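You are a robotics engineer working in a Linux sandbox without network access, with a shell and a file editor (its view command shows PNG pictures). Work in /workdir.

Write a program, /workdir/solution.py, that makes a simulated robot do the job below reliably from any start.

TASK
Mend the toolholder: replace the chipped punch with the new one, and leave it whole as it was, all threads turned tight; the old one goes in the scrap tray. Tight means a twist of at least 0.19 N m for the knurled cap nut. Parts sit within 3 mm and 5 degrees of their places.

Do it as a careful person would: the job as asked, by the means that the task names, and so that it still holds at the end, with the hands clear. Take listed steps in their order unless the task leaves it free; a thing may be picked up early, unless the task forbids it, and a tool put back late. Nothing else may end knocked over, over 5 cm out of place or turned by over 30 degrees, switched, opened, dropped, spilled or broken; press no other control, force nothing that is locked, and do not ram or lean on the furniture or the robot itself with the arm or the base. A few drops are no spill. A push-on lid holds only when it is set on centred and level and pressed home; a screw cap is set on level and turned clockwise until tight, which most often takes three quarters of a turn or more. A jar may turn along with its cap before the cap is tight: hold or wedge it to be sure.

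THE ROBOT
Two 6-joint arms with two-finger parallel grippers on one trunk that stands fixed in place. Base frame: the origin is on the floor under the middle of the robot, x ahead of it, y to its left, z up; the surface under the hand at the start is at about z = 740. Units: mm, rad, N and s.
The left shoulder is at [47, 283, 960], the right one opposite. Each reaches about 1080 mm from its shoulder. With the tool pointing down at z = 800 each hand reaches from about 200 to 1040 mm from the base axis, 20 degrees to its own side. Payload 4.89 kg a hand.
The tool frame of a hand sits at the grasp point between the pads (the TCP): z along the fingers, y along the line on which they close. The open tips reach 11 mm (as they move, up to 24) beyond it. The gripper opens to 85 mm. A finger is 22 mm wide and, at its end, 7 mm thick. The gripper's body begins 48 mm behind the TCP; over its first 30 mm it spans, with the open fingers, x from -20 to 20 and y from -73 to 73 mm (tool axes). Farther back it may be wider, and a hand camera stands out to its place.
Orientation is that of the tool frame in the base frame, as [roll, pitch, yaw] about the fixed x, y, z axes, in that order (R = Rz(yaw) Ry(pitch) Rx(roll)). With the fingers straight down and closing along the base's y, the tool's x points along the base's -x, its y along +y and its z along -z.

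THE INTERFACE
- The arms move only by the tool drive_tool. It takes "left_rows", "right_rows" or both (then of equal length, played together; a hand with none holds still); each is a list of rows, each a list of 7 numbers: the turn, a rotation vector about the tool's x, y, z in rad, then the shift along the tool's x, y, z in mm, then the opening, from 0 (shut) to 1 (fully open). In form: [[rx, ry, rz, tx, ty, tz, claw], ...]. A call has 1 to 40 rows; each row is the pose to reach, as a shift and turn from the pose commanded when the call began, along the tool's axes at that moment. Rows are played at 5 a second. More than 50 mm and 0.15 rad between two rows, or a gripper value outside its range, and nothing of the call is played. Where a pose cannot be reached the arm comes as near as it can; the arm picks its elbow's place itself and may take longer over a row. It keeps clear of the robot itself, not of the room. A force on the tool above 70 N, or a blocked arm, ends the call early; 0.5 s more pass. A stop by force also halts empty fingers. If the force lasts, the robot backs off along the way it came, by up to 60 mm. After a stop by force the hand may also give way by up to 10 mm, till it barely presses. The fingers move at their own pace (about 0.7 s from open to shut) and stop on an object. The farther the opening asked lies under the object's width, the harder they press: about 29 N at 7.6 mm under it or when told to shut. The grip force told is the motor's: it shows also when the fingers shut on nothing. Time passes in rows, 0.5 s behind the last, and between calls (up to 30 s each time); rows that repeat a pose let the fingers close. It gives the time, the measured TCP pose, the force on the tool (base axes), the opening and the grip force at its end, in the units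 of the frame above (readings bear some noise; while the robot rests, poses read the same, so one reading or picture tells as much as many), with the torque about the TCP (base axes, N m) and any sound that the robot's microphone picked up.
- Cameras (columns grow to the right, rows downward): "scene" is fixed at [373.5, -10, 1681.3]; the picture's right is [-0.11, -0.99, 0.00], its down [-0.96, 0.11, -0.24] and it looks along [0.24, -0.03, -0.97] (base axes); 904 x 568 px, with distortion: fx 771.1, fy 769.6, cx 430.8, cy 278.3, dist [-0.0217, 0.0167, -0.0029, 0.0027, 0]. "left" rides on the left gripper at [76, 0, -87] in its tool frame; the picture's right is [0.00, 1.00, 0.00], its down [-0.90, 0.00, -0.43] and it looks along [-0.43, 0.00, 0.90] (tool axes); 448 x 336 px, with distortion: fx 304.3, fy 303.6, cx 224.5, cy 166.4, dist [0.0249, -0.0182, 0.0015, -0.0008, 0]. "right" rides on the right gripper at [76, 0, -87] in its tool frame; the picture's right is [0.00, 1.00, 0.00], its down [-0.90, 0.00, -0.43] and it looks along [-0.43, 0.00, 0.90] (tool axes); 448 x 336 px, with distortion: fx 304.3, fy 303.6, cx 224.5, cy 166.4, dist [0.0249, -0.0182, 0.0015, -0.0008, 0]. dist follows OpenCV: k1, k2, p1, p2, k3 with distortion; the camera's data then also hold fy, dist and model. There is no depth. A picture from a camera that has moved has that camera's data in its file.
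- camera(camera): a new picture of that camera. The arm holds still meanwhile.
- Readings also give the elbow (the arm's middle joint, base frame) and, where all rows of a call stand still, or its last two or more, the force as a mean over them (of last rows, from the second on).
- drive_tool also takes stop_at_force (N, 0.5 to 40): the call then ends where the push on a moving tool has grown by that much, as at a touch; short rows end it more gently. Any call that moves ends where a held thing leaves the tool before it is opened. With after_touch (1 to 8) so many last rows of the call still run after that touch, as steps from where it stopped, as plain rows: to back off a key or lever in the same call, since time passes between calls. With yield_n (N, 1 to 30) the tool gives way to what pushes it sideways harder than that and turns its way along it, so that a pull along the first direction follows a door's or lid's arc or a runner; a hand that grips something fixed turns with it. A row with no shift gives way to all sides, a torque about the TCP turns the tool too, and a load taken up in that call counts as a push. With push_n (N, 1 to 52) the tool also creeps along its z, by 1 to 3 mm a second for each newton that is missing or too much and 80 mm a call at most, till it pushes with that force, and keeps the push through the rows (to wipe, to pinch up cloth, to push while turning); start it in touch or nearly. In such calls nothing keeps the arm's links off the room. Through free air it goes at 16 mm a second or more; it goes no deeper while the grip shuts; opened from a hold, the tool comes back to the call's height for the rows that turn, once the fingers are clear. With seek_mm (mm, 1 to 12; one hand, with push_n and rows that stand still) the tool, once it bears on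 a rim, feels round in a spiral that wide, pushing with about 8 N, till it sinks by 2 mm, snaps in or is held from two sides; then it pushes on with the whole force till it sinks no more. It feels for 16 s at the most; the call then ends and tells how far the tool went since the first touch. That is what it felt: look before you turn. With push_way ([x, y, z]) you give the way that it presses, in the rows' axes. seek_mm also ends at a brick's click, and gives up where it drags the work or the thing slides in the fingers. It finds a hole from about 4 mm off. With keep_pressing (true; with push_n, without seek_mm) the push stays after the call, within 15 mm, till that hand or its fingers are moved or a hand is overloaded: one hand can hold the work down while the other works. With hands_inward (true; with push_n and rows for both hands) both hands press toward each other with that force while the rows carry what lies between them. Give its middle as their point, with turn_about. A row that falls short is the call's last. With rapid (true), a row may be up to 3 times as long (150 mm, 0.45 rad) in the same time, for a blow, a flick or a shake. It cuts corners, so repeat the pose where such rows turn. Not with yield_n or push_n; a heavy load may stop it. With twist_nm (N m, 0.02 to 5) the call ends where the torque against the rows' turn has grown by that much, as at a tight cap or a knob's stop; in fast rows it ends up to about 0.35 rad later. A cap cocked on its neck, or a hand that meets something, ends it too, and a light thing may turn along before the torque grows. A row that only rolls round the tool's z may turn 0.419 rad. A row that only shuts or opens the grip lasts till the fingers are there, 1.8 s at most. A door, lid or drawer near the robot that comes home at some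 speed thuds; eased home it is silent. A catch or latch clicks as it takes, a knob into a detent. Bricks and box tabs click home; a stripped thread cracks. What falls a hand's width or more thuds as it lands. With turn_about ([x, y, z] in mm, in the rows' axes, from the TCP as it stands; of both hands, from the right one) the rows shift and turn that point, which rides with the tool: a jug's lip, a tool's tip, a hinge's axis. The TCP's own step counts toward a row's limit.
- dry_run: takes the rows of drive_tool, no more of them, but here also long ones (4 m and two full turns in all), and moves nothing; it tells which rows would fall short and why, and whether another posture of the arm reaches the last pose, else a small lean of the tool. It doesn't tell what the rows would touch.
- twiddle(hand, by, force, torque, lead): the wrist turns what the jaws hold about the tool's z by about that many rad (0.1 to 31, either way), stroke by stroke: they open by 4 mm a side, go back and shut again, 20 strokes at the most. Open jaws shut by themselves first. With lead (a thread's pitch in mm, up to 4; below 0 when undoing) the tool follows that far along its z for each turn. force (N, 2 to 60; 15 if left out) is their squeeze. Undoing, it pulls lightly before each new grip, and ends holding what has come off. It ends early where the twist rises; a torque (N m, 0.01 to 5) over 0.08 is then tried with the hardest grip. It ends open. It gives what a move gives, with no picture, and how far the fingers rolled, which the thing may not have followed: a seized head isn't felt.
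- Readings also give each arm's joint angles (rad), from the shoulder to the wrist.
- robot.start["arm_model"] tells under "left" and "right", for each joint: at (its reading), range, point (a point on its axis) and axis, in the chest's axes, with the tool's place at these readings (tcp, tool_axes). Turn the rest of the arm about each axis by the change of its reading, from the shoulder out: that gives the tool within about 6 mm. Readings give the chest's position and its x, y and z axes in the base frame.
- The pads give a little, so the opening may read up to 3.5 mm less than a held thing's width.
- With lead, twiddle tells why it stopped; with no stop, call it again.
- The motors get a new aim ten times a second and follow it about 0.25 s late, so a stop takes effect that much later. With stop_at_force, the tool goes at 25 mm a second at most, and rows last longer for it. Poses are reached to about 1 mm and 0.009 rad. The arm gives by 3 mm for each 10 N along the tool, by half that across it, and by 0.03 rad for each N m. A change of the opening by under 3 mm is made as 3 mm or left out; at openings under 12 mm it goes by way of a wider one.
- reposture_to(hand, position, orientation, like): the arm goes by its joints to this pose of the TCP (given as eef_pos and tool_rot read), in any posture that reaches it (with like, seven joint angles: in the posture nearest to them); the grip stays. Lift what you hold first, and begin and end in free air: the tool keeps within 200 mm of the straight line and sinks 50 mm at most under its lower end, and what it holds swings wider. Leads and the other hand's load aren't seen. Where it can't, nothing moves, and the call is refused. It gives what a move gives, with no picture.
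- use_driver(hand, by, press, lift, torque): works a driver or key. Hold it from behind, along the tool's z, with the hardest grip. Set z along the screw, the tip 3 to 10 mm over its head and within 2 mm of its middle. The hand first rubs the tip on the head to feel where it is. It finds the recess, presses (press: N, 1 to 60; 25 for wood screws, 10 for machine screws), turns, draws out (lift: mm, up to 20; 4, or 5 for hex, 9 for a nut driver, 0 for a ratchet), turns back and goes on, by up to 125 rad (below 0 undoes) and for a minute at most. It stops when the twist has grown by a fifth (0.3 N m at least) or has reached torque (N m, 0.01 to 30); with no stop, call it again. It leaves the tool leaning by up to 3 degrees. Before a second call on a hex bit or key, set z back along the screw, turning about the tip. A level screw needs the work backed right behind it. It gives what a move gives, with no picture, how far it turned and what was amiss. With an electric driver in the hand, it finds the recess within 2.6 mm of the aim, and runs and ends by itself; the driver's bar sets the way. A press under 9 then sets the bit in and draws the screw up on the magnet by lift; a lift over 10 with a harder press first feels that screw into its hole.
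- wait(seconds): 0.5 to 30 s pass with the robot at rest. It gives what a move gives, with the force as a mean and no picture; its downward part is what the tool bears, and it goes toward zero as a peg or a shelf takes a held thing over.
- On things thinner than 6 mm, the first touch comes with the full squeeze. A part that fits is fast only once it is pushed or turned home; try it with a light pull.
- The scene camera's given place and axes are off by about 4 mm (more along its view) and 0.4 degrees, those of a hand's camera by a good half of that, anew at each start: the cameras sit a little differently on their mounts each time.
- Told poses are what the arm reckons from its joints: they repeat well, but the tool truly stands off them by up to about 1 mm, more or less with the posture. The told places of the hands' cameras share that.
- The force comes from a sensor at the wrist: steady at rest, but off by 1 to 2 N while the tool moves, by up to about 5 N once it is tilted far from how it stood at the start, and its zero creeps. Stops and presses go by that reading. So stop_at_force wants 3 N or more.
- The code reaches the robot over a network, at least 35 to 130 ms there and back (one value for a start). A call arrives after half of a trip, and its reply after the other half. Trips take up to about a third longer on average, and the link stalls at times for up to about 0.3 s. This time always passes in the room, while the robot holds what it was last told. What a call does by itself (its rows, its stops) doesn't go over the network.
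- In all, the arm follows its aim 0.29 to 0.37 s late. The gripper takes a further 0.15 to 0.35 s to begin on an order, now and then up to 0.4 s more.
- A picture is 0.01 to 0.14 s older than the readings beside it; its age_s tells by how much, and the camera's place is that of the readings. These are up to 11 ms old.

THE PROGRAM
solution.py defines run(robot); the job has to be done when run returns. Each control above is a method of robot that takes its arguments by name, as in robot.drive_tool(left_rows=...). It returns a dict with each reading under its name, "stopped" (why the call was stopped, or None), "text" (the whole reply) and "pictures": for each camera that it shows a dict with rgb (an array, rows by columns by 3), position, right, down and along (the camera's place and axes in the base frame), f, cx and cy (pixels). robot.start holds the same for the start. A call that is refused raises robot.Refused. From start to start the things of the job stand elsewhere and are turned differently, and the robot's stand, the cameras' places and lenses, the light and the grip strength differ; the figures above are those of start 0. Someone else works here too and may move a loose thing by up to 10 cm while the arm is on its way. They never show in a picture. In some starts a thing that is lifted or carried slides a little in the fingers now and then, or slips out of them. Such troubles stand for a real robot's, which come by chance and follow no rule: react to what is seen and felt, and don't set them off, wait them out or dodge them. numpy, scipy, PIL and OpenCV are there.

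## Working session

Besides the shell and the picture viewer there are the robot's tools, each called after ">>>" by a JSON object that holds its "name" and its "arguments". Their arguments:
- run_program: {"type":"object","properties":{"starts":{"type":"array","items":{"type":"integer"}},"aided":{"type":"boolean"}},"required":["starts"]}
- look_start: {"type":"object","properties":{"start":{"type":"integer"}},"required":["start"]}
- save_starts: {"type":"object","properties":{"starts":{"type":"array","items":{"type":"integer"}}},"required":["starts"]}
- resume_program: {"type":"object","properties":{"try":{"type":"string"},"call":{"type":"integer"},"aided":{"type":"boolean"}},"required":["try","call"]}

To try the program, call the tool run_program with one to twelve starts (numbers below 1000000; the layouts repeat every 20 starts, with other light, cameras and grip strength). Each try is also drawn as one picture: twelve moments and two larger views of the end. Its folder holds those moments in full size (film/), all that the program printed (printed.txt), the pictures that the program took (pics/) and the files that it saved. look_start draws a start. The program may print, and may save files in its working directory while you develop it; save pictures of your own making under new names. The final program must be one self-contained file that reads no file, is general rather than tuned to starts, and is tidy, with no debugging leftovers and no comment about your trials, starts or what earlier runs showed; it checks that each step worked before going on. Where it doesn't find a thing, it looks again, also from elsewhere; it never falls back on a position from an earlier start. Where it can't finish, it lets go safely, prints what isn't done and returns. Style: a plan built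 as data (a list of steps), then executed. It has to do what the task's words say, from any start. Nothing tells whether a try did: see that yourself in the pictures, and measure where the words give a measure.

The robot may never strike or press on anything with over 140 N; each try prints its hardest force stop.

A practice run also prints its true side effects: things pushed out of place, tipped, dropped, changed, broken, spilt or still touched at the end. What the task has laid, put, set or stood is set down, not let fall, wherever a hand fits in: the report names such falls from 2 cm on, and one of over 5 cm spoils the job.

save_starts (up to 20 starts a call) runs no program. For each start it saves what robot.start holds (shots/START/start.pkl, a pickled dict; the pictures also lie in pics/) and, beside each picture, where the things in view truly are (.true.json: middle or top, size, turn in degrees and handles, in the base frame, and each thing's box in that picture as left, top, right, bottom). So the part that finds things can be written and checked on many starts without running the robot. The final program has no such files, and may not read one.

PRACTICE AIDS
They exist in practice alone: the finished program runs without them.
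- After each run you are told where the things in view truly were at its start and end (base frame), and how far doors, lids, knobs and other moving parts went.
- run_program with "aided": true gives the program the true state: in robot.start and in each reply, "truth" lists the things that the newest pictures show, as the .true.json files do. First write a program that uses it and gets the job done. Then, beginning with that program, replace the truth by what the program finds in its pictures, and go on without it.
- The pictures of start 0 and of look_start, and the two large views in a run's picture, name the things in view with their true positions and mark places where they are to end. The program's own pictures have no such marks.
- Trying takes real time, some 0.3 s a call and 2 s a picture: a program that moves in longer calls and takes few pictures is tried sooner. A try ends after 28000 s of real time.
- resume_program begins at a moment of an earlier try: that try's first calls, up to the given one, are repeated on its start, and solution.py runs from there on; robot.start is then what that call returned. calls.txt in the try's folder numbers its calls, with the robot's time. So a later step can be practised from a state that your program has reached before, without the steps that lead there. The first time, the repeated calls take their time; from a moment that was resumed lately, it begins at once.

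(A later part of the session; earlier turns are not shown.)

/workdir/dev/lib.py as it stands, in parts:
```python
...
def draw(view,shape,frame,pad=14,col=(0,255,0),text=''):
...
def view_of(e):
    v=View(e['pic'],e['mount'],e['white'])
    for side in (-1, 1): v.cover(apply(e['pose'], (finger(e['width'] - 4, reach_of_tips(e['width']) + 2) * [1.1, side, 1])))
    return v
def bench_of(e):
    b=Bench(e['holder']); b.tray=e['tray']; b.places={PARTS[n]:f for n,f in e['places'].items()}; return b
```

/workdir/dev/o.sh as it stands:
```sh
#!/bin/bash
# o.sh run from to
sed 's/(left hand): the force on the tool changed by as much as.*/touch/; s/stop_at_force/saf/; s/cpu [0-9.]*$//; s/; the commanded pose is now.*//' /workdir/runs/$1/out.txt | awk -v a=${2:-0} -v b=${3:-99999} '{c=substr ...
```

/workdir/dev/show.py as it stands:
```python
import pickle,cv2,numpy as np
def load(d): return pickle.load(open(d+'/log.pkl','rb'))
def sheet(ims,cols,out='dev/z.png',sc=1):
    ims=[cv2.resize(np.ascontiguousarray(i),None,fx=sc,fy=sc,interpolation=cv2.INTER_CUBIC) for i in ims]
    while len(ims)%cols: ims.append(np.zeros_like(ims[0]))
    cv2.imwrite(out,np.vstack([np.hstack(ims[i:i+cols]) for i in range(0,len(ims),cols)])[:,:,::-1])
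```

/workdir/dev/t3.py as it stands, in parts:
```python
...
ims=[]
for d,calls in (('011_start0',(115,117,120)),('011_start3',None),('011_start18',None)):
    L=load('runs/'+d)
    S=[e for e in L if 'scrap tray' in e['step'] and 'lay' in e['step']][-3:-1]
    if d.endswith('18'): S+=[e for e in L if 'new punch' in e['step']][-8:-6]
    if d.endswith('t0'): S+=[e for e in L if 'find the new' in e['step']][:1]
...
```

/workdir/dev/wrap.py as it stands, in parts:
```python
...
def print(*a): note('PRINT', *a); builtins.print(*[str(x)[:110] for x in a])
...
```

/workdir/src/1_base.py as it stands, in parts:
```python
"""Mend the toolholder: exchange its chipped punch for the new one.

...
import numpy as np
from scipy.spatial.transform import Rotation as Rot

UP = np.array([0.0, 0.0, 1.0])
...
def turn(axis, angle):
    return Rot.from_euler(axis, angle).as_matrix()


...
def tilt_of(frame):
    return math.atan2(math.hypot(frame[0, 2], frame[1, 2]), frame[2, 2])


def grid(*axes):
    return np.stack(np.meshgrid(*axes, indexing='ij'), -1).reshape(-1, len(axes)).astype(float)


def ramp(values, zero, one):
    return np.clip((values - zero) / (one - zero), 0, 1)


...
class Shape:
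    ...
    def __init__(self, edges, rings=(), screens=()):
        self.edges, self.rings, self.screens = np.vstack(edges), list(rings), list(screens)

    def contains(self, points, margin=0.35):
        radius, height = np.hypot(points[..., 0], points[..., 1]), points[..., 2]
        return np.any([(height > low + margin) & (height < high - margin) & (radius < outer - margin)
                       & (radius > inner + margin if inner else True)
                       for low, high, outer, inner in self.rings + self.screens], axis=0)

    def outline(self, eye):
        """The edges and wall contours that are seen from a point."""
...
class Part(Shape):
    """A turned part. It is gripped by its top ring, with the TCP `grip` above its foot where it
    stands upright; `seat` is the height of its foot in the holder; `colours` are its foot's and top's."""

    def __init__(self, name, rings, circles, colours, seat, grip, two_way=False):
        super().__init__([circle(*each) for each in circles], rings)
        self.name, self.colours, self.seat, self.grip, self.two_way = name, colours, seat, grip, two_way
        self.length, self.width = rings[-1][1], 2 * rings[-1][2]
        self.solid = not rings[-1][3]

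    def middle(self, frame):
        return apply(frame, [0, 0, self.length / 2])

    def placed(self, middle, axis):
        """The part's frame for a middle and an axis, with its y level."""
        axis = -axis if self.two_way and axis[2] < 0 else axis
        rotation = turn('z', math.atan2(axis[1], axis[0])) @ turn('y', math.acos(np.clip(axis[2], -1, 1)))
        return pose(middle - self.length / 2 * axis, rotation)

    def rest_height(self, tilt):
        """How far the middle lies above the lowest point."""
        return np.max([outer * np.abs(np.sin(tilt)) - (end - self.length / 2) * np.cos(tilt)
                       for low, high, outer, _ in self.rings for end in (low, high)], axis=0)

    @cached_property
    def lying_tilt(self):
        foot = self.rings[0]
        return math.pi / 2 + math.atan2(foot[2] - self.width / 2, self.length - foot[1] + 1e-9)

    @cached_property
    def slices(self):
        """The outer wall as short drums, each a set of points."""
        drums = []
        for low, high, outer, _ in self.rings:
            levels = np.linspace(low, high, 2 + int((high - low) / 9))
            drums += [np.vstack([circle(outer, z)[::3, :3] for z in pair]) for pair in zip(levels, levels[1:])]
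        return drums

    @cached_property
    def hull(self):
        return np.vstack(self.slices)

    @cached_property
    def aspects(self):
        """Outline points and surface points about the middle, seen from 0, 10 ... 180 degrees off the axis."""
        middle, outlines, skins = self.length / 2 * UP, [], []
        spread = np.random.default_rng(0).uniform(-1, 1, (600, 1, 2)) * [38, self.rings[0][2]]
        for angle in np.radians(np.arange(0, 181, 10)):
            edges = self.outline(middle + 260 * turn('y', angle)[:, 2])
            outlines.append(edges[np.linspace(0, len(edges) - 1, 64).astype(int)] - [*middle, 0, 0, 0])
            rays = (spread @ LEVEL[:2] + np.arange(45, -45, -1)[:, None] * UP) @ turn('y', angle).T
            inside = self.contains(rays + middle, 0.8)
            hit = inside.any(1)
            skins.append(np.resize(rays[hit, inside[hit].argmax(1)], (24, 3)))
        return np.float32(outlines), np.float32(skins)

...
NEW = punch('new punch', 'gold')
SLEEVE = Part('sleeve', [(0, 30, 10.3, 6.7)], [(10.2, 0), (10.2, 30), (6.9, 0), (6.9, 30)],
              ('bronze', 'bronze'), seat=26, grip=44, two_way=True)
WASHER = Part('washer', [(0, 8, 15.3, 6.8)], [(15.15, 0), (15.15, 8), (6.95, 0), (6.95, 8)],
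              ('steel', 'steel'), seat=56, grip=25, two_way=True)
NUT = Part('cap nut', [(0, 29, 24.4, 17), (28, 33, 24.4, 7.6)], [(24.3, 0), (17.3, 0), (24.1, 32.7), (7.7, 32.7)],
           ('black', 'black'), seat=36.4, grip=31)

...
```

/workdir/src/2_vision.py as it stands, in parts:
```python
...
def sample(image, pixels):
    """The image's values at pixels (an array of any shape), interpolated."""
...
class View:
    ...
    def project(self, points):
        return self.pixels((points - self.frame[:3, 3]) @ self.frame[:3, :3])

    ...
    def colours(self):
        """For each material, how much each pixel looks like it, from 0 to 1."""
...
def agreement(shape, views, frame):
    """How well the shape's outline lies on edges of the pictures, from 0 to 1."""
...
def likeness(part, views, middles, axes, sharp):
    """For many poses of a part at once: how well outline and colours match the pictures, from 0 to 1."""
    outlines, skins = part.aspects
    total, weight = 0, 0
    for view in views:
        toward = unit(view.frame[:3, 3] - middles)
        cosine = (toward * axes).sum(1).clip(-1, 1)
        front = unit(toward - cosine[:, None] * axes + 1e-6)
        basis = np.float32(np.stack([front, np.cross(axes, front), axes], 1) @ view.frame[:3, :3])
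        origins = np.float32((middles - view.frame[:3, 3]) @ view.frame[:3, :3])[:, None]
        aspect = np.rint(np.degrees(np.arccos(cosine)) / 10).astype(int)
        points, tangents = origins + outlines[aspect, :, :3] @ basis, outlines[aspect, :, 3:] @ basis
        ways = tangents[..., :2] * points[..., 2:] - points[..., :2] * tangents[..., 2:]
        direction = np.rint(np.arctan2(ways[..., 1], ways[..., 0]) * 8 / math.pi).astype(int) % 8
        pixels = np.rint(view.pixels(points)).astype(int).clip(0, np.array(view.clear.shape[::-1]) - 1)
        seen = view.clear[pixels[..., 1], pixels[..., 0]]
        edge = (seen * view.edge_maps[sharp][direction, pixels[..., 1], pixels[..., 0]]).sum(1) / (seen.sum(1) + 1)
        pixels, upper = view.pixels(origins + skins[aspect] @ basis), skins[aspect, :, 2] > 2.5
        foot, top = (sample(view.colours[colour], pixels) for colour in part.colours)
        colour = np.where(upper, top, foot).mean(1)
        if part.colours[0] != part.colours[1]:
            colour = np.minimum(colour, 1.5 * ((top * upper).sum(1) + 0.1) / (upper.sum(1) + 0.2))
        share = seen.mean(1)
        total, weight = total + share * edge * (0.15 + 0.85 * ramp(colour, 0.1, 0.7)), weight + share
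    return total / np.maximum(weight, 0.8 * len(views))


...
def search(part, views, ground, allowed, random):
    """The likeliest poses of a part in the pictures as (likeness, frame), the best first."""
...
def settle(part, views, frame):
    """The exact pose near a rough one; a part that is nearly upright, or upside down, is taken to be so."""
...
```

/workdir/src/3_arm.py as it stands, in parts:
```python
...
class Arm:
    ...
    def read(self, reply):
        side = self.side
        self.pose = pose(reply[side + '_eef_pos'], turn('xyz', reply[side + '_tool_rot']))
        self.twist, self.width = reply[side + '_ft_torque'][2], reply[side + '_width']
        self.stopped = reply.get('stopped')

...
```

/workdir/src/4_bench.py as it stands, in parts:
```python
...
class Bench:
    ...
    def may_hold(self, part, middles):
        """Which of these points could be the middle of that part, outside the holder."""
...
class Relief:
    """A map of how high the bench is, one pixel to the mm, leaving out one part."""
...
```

View /workdir/runs/011_start0/film.png

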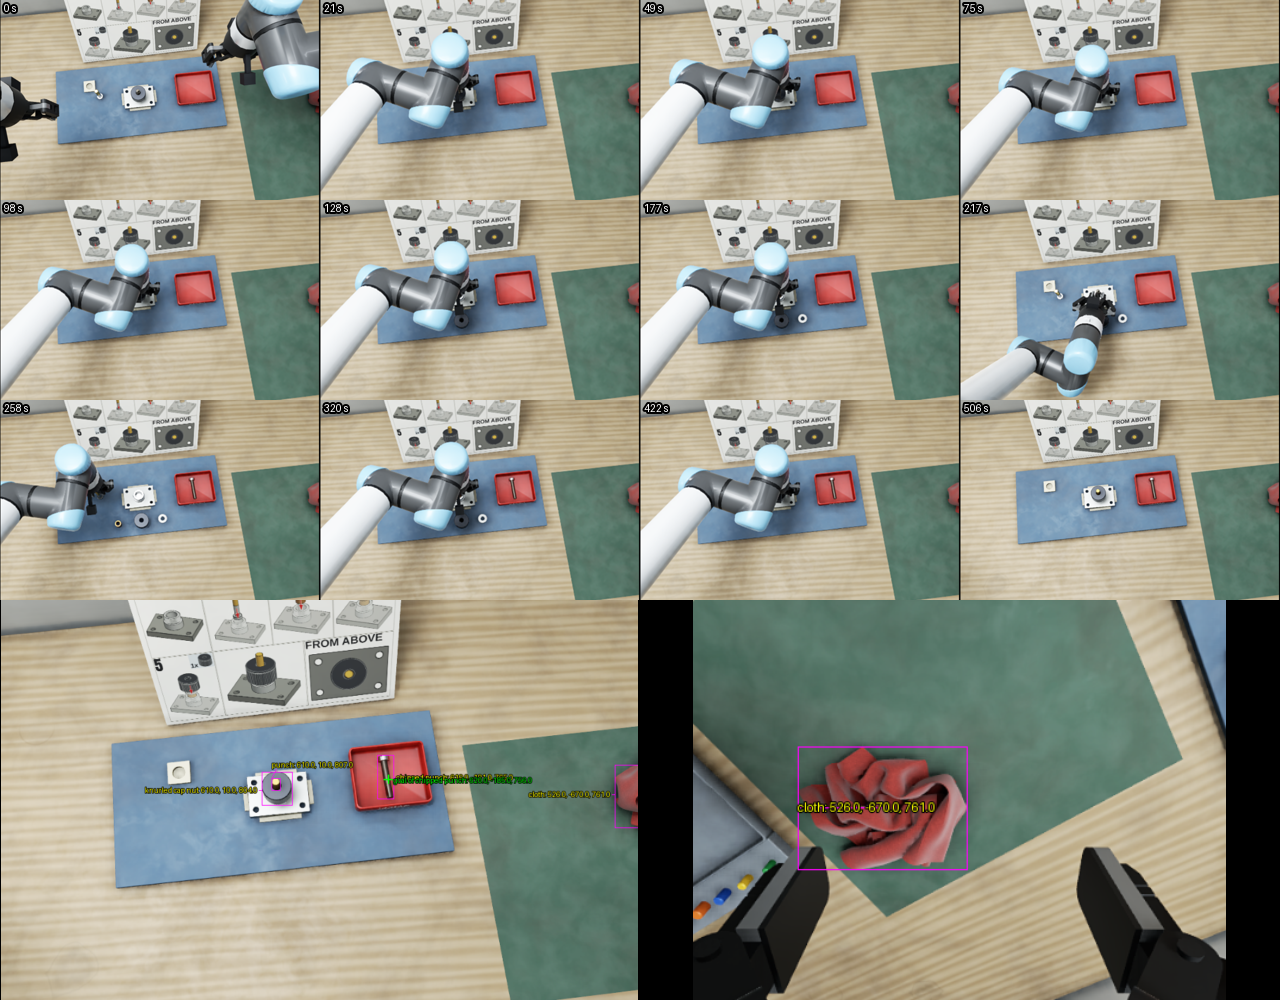

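```bash
cd /workdir && cat > dev/t4.py <<'E'
from lib import *
ims=[]
for d in ('011_start0','011_start3','011_start18'):
    L=load('runs/'+d)
    for e in L:
        for n in ('chipped punch','new punch'):
            T=e['truth'].get(n)
            if T and n in e['seen'] and e['pose'][2,3]<900 and (n=='new punch' and 'punch' in e['step'] and 'chipped' not in e['step'] or n=='chipped punch' and T['tilt']>20 and 'chipped' in e['step']):
                v=view_of(e); c=v.project(np.array(T['centre'],float)); k=1.6
                M=np.array([[k,0,110-k*c[0]],[0,k,110-k*c[1]]])
                im=cv2.warpAffine(e['pic']['rgb'],M,(220,220),flags=cv2.INTER_CUBIC)
                cv2.putText(im,'%s %d'%(d[4:],e['call']),(3,14),0,0.45,(255,255,0),1); ims.append(im)
print(len(ims), T)
sheet(ims[:36],6)
E
python3 dev/t4.py; dev/o.sh 011_start18 | grep -v drive | head -80
```

```text
30 {'name': 'punch', 'centre': [610.0, 10.0, 807.0], 'size': [21.0, 21.0, 74.0], 'yaw': -25.0, 'tilt': 0, 'foot_top_z': [770.0, 844.0]}
[0 0] == find the toolholder
[12 24] gauge 15 61.40 -> 68.99  
[12 24] measure_holder [610.    7.5 752. ] t0 -> True [609.7   9.8 751.4] t0 mount [-1.   1.8  1.1] white [182.4 190.5 194. ] 
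[12 24] == find the scrap tray
[16 28] == find the new punch
[18 30] candidates new punch (view) -> ((0.05, [ 757.4 -119.8  754.7] t27), (0.04, [778.2 -52.5 756.2] t40), (0.04, [595.9 -45.5 776.6] t94))  
[20 32] candidates new punch (view) -> ((0.41, [735.  202.5 762.2] t74), (0.19, [771.2 139.5 762.9] t60))  
[24 38] candidates new punch (view, view) -> ((0.37, [736.8 202.9 770.8] t87), (0.21, [770.4 136.8 779.1] t94), (0.17, [839.3 208.9 796.7] t95))  
[24 38] inspect new punch [735.  202.5 762.2] t74 -> [737.1 201.5 767.1] t81 TRUE [775.0, 205.0, 771.0] t49 err [-1.4 -0.9  1.6] 
[24 38] hunt new punch [609.7   9.8 751.4] -> [737.1 201.5 767.1] t81  
[24 38] == unscrew the cap nut and put it aside
[26 44] gauge 15 69.40 -> 69.30  
[32 58] close_on cap nut [609.3   9.8 787.7] t0 -> None  
[37 70] close_on cap nut [609.3   9.8 789.1] t0 -> None  
[42 81] close_on cap nut [609.3   9.8 790.4] t0 -> None  
[47 93] close_on cap nut [609.3   9.8 791.8] t0 -> None  
[52 105] close_on cap nut [609.3   9.8 793.1] t0 -> None  
[58 124] put [525.3   9.7 751.4] t0 -> True  
[58 124] == take off the washer
[61 132] gauge 15 64 -> 63.70  
[67 141] close_on washer [609.3   9.8 807.1] t0 -> None  
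[72 154] put [524.4  80.6 751.4] t0 -> True  
[72 154] == take off the sleeve
[75 162] gauge 15 56 -> 55.90  
[81 172] close_on sleeve [609.5   9.7 777.3] t0 -> None  
[86 185] put [526.5 -63.4 751.4] t0 -> True  
[86 185] == lay the chipped punch in the scrap tray
[89 190] gauge 0 92 -> 91.70  
[96 205] close_on chipped punch [609.5   9.7 769.1] t0 -> None  
[101 222] put [ 656.3 -185.3  766.4] t94 -> True  
[106 232] candidates chipped punch (view, view) -> ((0.33, [ 790.3 -208.6  759.7] t96), (0.32, [ 656.7 -189.3  762.8] t85), (0.29, [ 777.4 -105.7  750.2] t92))  
[106 232] inspect chipped punch [ 656.3 -185.3  765.9] t94 -> [ 656.5 -188.6  766.2] t93 TRUE [620.0, -188.0, 765.0] t94 err [-0.4 -0.  -0.6] 
[109 235] == put in the new punch
[113 241] candidates new punch (view, view) -> ((0.35, [736.1 201.9 774.5] t88), (0.23, [769.5 136.3 780.5] t93))  
[113 241] inspect new punch [737.1 201.5 767.1] t81 -> [736.9 201.  768.6] t83 TRUE [775.0, 205.0, 771.0] t49 err [-1.5 -1.   2.4] 
[117 252] PRINT put in the new punch: something is in the way of the new punch; trying again
[123 260] candidates new punch (view, view) -> ((0.37, [736.2 203.1 773.2] t87), (0.20, [775.8 135.7 784.7] t95), (0.13, [839.2 197.9 798.5] t93))  
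[123 260] inspect new punch [736.9 201.  768.6] t83 -> [737.1 201.4 770.1] t84 TRUE [777.0, 205.0, 770.0] t52 err [-3.2 -0.9  3.9] 
[127 271] PRINT put in the new punch: something is in the way of the new punch; trying again
[133 280] candidates new punch (view, view) -> ((0.35, [736.8 202.7 775. ] t90), (0.17, [779.7 136.7 785.9] t90))  
[133 280] inspect new punch [737.1 201.4 770.1] t84 -> [736.9 201.9 771.3] t86 TRUE [779.0, 205.0, 769.0] t56 err [-5.2 -1.1  5.1] 
[137 290] PRINT put in the new punch: something is in the way of the new punch; trying again
[143 299] candidates new punch (view, view) -> ((0.33, [737.7 202.9 777.6] t94), (0.19, [786.4 136.9 791. ] t98))  
[143 299] inspect new punch [736.9 201.9 771.3] t86 -> None  
[145 304] gauge 0 92 -> 0.00  
[148 307] candidates new punch (view) -> ((0.45, [744.6 202.5 748.2] t82), (0.19, [777.9 154.2 780.2] t112))  
[152 312] candidates new punch (view, view) -> ((0.33, [749.4 201.4 745.5] t54), (0.19, [799.  138.1 765.5] t86), (0.18, [851.6 214.  785.2] t96))  
[152 312] inspect new punch [744.6 202.5 748.2] t82 -> [749.5 203.1 748.1] t56 TRUE [780.0, 205.0, 767.0] t59 err [ 0.1 -0.9  1.8] 
[152 312] hunt new punch [773.8 203.9 774.1] -> [749.5 203.1 748.1] t56  
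[157 325] close_on new punch [749.5 203.1 748.1] t56 -> None  
[162 334] put [572.3 113.1 751.4] t0 -> True  
[167 342] candidates new punch (view, view) -> ((0.62, [572.8 112.8 751.4] t1), (0.13, [627.8  67.4 757.5] t53), (0.11, [584.   43.6 758.3] t54))  
[167 342] inspect new punch [572.3 113.1 751.4] t0 -> [572.8 113.1 751.4] t0 TRUE [573.0, 113.0, 789.0] t0 err [-0.2  0.1 -0.6] 
[170 349] close_on new punch [572.8 113.1 751.4] t0 -> None  
[174 357] insert new punch [572.8 113.1 751.4] t0 [ 0.  0. 66.] t180 [609.8   9.6 769.4] t0 -> None  
[177 362] gauge 0 92 -> 91.80  
[177 362] == put the sleeve back
[182 368] candidates sleeve (view, view) -> ((0.6849751, [527.3 -64.  751.7] t0))  
[182 368] inspect sleeve [526.5 -63.4 751.2] t0 -> [527.2 -64.3 751.4] t0 TRUE [527.0, -64.0, 767.0] t0 err [ 0.2 -0.3 -0.6] 
[185 376] close_on sleeve [527.2 -64.3 751.4] t0 -> None  
[189 387] insert sleeve [527.2 -64.3 751.4] t0 [ 0.  0. 44.] t180 [609.8   9.6 777.4] t0 -> None  
[192 394] gauge 15 56 -> 55.70  
[192 394] == put the washer back
[197 401] candidates washer (view, view) -> ((0.74984956, [527.5  79.9 751.4] t18), (0.6166607, [561.3  28.9 763.6] t67), (0.5543042, [561.1  -6.1 764.7] t68))  
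[197 401] inspect washer [524.4  80.6 751.1] t0 -> [527.5  80.2 752.5] t19 TRUE [526.0, 80.0, 756.0] t0 err [0.2 0.2 0.3] 
[202 414] close_on washer [527.5  80.2 752.5] t19 -> None  
[207 423] put [526.4 -63.4 751.4] t0 -> True  
[212 432] candidates washer (view, view) -> ((0.7698911, [526.9 -66.5 752.4] t10), (0.56300175, [562.1  23.3 763.8] t70), (0.5558989, [562.7  -1.8 763.6] t69))  
[212 432] inspect washer [526.4 -63.4 751.4] t0 -> [526.9 -66.8 750.9] t11 TRUE [526.0, -65.0, 756.0] t0 err [ 0.5 -1.2 -1.2] 
[214 434] PRINT put the washer back: the hand cannot get at the washer; trying again
[220 444] candidates washer (view, view) -> ((0.7762143, [526.3 -65.8 754.2] t8), (0.55873215, [561.4  -9.4 765.7] t69), (0.54405326, [560.7  23.7 767.5] t71))  
[220 444] inspect washer [526.9 -66.8 750.9] t11 -> [526.6 -66.5 751.7] t12 TRUE [526.0, -65.0, 756.0] t0 err [ 0.2 -0.8 -0.4] 
[225 456] close_on washer [526.6 -66.5 751.7] t12 -> None  
[230 465] put [524.5  80.6 751.4] t0 -> True  
[235 471] candidates washer (view, view) -> ((0.7713866, [526.1  81.1 750.6] t6), (0.6182597, [561.9  20.5 762.6] t67), (0.5800753, [562.   -8.4 762.4] t66))  
[235 471] inspect washer [524.5  80.6 751.3] t0 -> [525.8  80.4 750.5] t9 TRUE [525.0, 81.0, 756.0] t0 err [ 0.3 -0.2 -1.5] 
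[237 474] PRINT put the washer back: the hand cannot get at the washer; trying again
[243 482] candidates washer (view, view) -> ((0.7463273, [525.3  80.8 751.7] t3), (0.6346866, [561.9   5.  762.9] t67), (0.6336994, [562.4  30.5 762.1] t67))  
[243 482] inspect washer [525.8  80.4 750.5] t9 -> [526.2  80.4 751. ] t12 TRUE [525.0, 81.0, 756.0] t0 err [ 0.5 -0.2 -1.1] 
[245 485] PRINT put the washer back: the hand cannot get at the washer; trying again
```

View /workdir/dev/z.png

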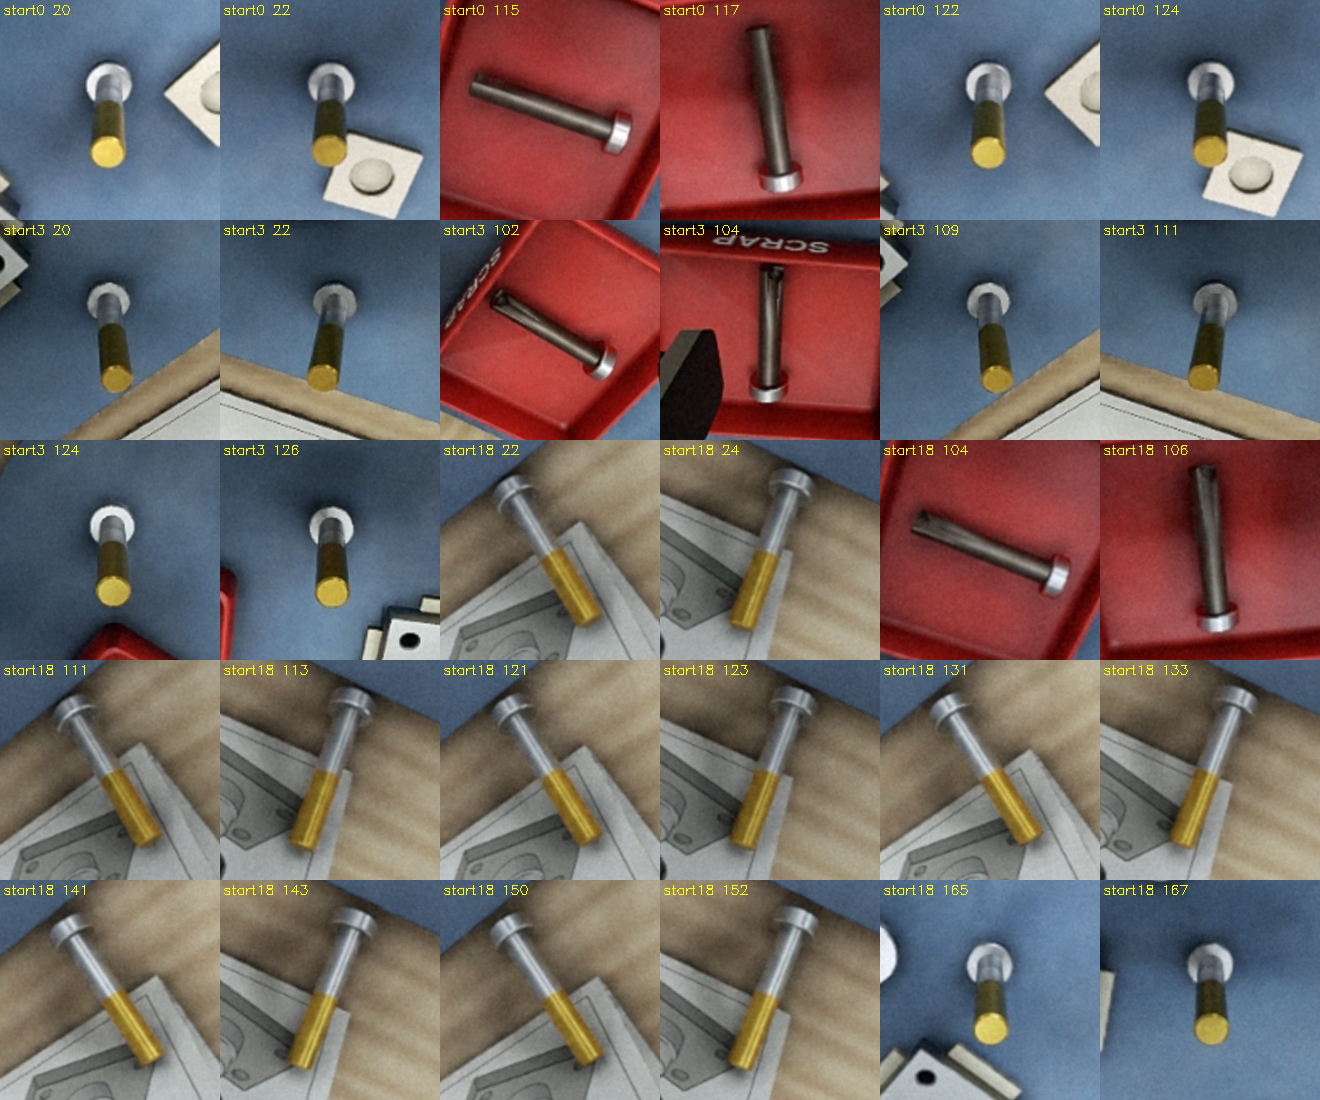

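```bash
cd /workdir && cat > dev/t5.py <<'E'
from lib import *
L=load('runs/011_start18'); E={e['call']:e for e in L}
ims=[]
for a,b in ((22,24),(111,113),(150,152)):
    views=[view_of(E[a]),view_of(E[b])]; e=E[b]; bench=bench_of(e); T=e['truth']['new punch']; print(T)
    c=search(NEW,views,Relief(bench,NEW).ground,lambda m:bench.may_hold(NEW,m),np.random.default_rng(0))
    f=settle(NEW,views,c[0][1])
    t=math.radians(T['tilt']); g=NEW.placed(np.array(T['centre'],float),np.array([math.sin(t),0.03,math.cos(t)])); g2=settle(NEW,views,g)
    for fr in (f,g2):
        txt='t%.0f l%.2f a%.2f'%(math.degrees(tilt_of(fr)),likeness(NEW,views,NEW.middle(fr)[None],fr[None,:3,2],1)[0],agreement(NEW,views,fr))
        ims+=[draw(v,NEW,fr,text=txt) for v in views]
    print([v.frame[:3,3] for v in views], NEW.middle(f), NEW.middle(g2))
sheet(ims,4)
E
python3 dev/t5.py
```

```text
{'name': 'punch', 'centre': [775.0, 205.0, 771.0], 'size': [21.0, 21.0, 74.0], 'yaw': -17.0, 'tilt': 49, 'foot_top_z': [738.0, 805.0]}
[array([712.36, 248.75, 973.78]), array([704.81, 172.11, 973.97])] [773.73 204.35 772.25] [775.46 204.21 771.52]
{'name': 'punch', 'centre': [775.0, 205.0, 771.0], 'size': [21.0, 21.0, 74.0], 'yaw': -17.0, 'tilt': 49, 'foot_top_z': [738.0, 805.0]}
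[array([715.86, 248.55, 974.18]), array([708.51, 171.8 , 973.77])] [773.61 204.72 775.38] [775.36 204.23 771.81]
{'name': 'punch', 'centre': [780.0, 205.0, 767.0], 'size': [21.0, 21.0, 74.0], 'yaw': -21.0, 'tilt': 59, 'foot_top_z': [738.0, 797.0]}
[array([722.26, 248.95, 974.37]), array([715.01, 172.51, 973.88])] [781.21 203.15 763.64] [780.25 204.45 768.12]
```

View /workdir/dev/z.png

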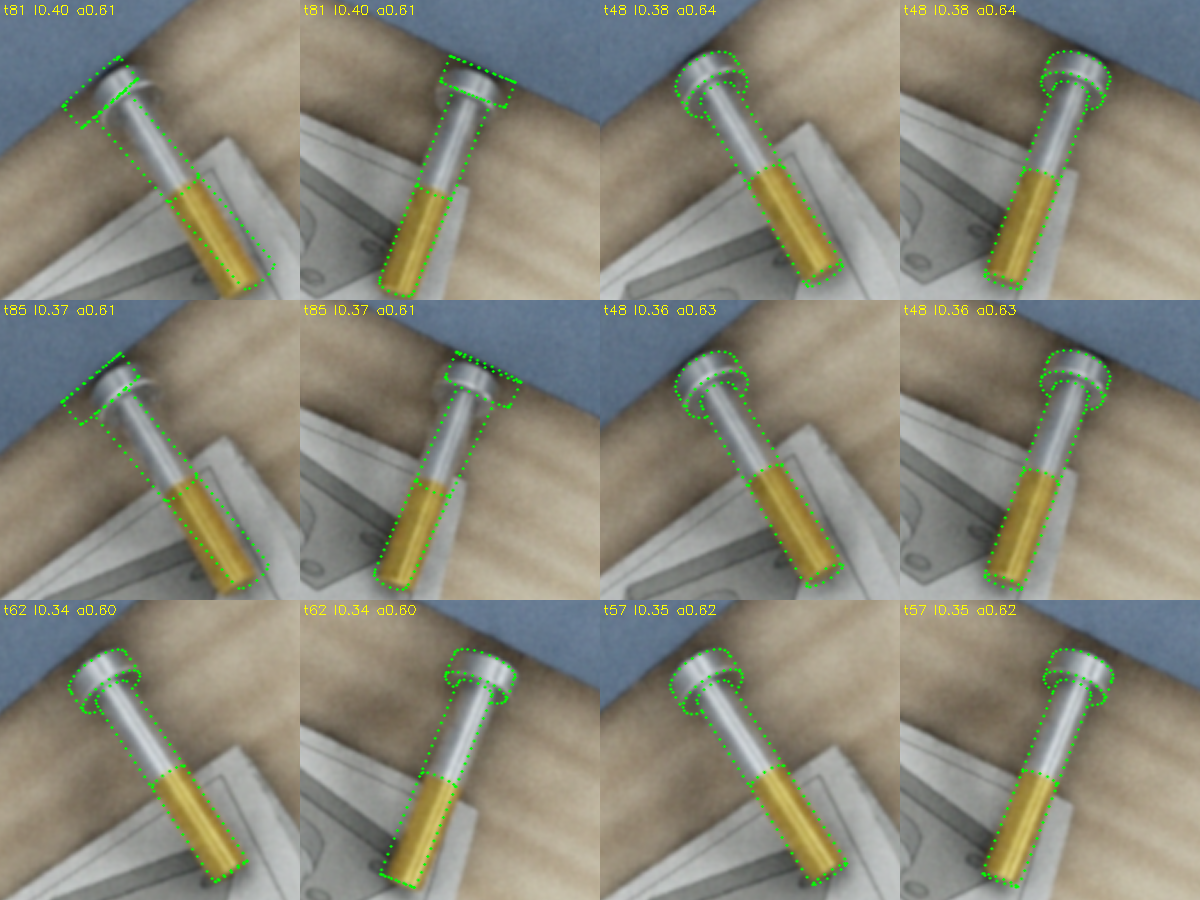

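```bash
cd /workdir && python3 - <<'E'
import re
p='src/1_base.py'; s=open(p).read()
s=s.replace("from scipy.spatial.transform import Rotation as Rot","from scipy.ndimage import distance_transform_edt\nfrom scipy.spatial.transform import Rotation as Rot")
old=s[s.index("    @cached_property\n    def aspects"):s.index("SLEEVE = Part(")]
new='''    @cached_property
    def aspects(self):
        """Points on the outline, on the surface and just beside the part, as it is seen from 0, 10 ... 180
        degrees off its axis. They count from the middle."""
        middle, outlines, skins, halos = self.length / 2 * UP, [], [], []
        flat = grid(np.arange(-45, 46), np.arange(-29, 30), [0]).reshape(91, 59, 3)
        shuffle = np.random.default_rng(0).permutation
        for angle in np.radians(np.arange(0, 181, 10)):
            facing = turn('y', angle)
            edges = self.outline(middle + 260 * facing[:, 2])
            outlines.append(edges[np.linspace(0, len(edges) - 1, 64).astype(int)] - [*middle, 0, 0, 0])
            inside = self.contains((flat[:, :, None] + np.arange(45, -45, -1)[:, None] * UP) @ facing.T + middle, 0)
            beside, nearest = distance_transform_edt(~inside.any(2), return_indices=True)
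            points = (flat + (45 - inside.argmax(2)[tuple(nearest)])[..., None] * UP) @ facing.T
            skins.append(shuffle(points[distance_transform_edt(inside.any(2)) > 1])[:40])
            halos.append(shuffle(points[(beside > 1.9) & (beside < 3.1)])[:40])
        return np.float32(outlines), np.float32(skins), np.float32(halos)


PUNCH_RINGS = [(0, 8, 10.45, 0), (8, 74, 5.9, 0)]
PUNCH_CIRCLES = [(10.4, 0), (10.4, 7.8), (5.8, 8), (5.7, 74)]
OLD = Part('chipped punch', PUNCH_RINGS, PUNCH_CIRCLES, 'brown', seat=18, grip=66, steel_foot=8)
NEW = Part('new punch', PUNCH_RINGS, PUNCH_CIRCLES + [(5.7, 39.7)], 'gold', seat=18, grip=66, steel_foot=39.7)
'''
s=s.replace(old,new)
s=s.replace("('bronze', 'bronze')","'bronze'").replace("('steel', 'steel')","'steel'").replace("('black', 'black')","'black'")
s=s.replace('''`seat` is the height of its foot in the holder; `colours` are its foot's and top's."""''','''`seat` is the height of its foot in the holder. It has its colour above `steel_foot`."""''')
s=s.replace("def __init__(self, name, rings, circles, colours, seat, grip, two_way=False):","def __init__(self, name, rings, circles, colour, seat, grip, two_way=False, steel_foot=-5):")
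s=s.replace("self.name, self.colours, self.seat, self.grip, self.two_way = name, colours, seat, grip, two_way","self.name, self.colour, self.steel_foot = name, colour, steel_foot\n        self.seat, self.grip, self.two_way = seat, grip, two_way")
open(p,'w').write(s)
p='src/2_vision.py'; s=open(p).read()
old=s[s.index("        pixels, upper = view.pixels"):s.index("    return total / np.maximum(weight")]
new='''        shares = []
        for points in (skins[aspect], halos[aspect]):
            pixels, upper = view.pixels(origins + points @ basis), points[..., 2] + part.length / 2 > part.steel_foot
            own, steel = (sample(view.colours[colour], pixels) for colour in (part.colour, 'steel'))
            weights = np.where(upper, 1, 0.4) * sample(view.clear, pixels)
            shares.append((np.where(upper, own, steel) * weights).sum(1) / (weights.sum(1) + 0.5))
        colour = ramp(shares[0], 0.1, 0.9) * (1 - 0.6 * shares[1])
        total, weight = total + seen.mean(1) * edge * (0.1 + 0.9 * colour), weight + seen.mean(1)
'''
s=s.replace(old,new).replace("outlines, skins = part.aspects","outlines, skins, halos = part.aspects").replace("part.colours[1]","part.colour")
open(p,'w').write(s)
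E
python3 dev/t5.py; cat > dev/t6.py <<'E'
from lib import *
ims=[]
for d,calls in (('011_start0',(115,22,162)),('011_start3',(102,109)),('011_start18',(24,104,180))):
    E={e['call']:e for e in load('runs/'+d)}
    for c in calls:
        v=view_of(E[c]); ims.append(E[c]['pic']['rgb'])
        for k in ('brown','steel','gold','bronze','black'): ims.append(np.dstack([np.uint8(255*v.colours[k])]*3))
sheet(ims,6,sc=0.5,out='dev/z2.png')
E
python3 dev/t6.py
```

```text
{'name': 'punch', 'centre': [775.0, 205.0, 771.0], 'size': [21.0, 21.0, 74.0], 'yaw': -17.0, 'tilt': 49, 'foot_top_z': [738.0, 805.0]}
[array([712.36, 248.75, 973.78]), array([704.81, 172.11, 973.97])] [773.73 204.35 772.25] [775.46 204.21 771.52]
{'name': 'punch', 'centre': [775.0, 205.0, 771.0], 'size': [21.0, 21.0, 74.0], 'yaw': -17.0, 'tilt': 49, 'foot_top_z': [738.0, 805.0]}
[array([715.86, 248.55, 974.18]), array([708.51, 171.8 , 973.77])] [773.57 204.52 774.81] [775.36 204.23 771.81]
{'name': 'punch', 'centre': [780.0, 205.0, 767.0], 'size': [21.0, 21.0, 74.0], 'yaw': -21.0, 'tilt': 59, 'foot_top_z': [738.0, 797.0]}
[array([722.26, 248.95, 974.37]), array([715.01, 172.51, 973.88])] [780.25 204.45 768.12] [780.25 204.45 768.12]
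```

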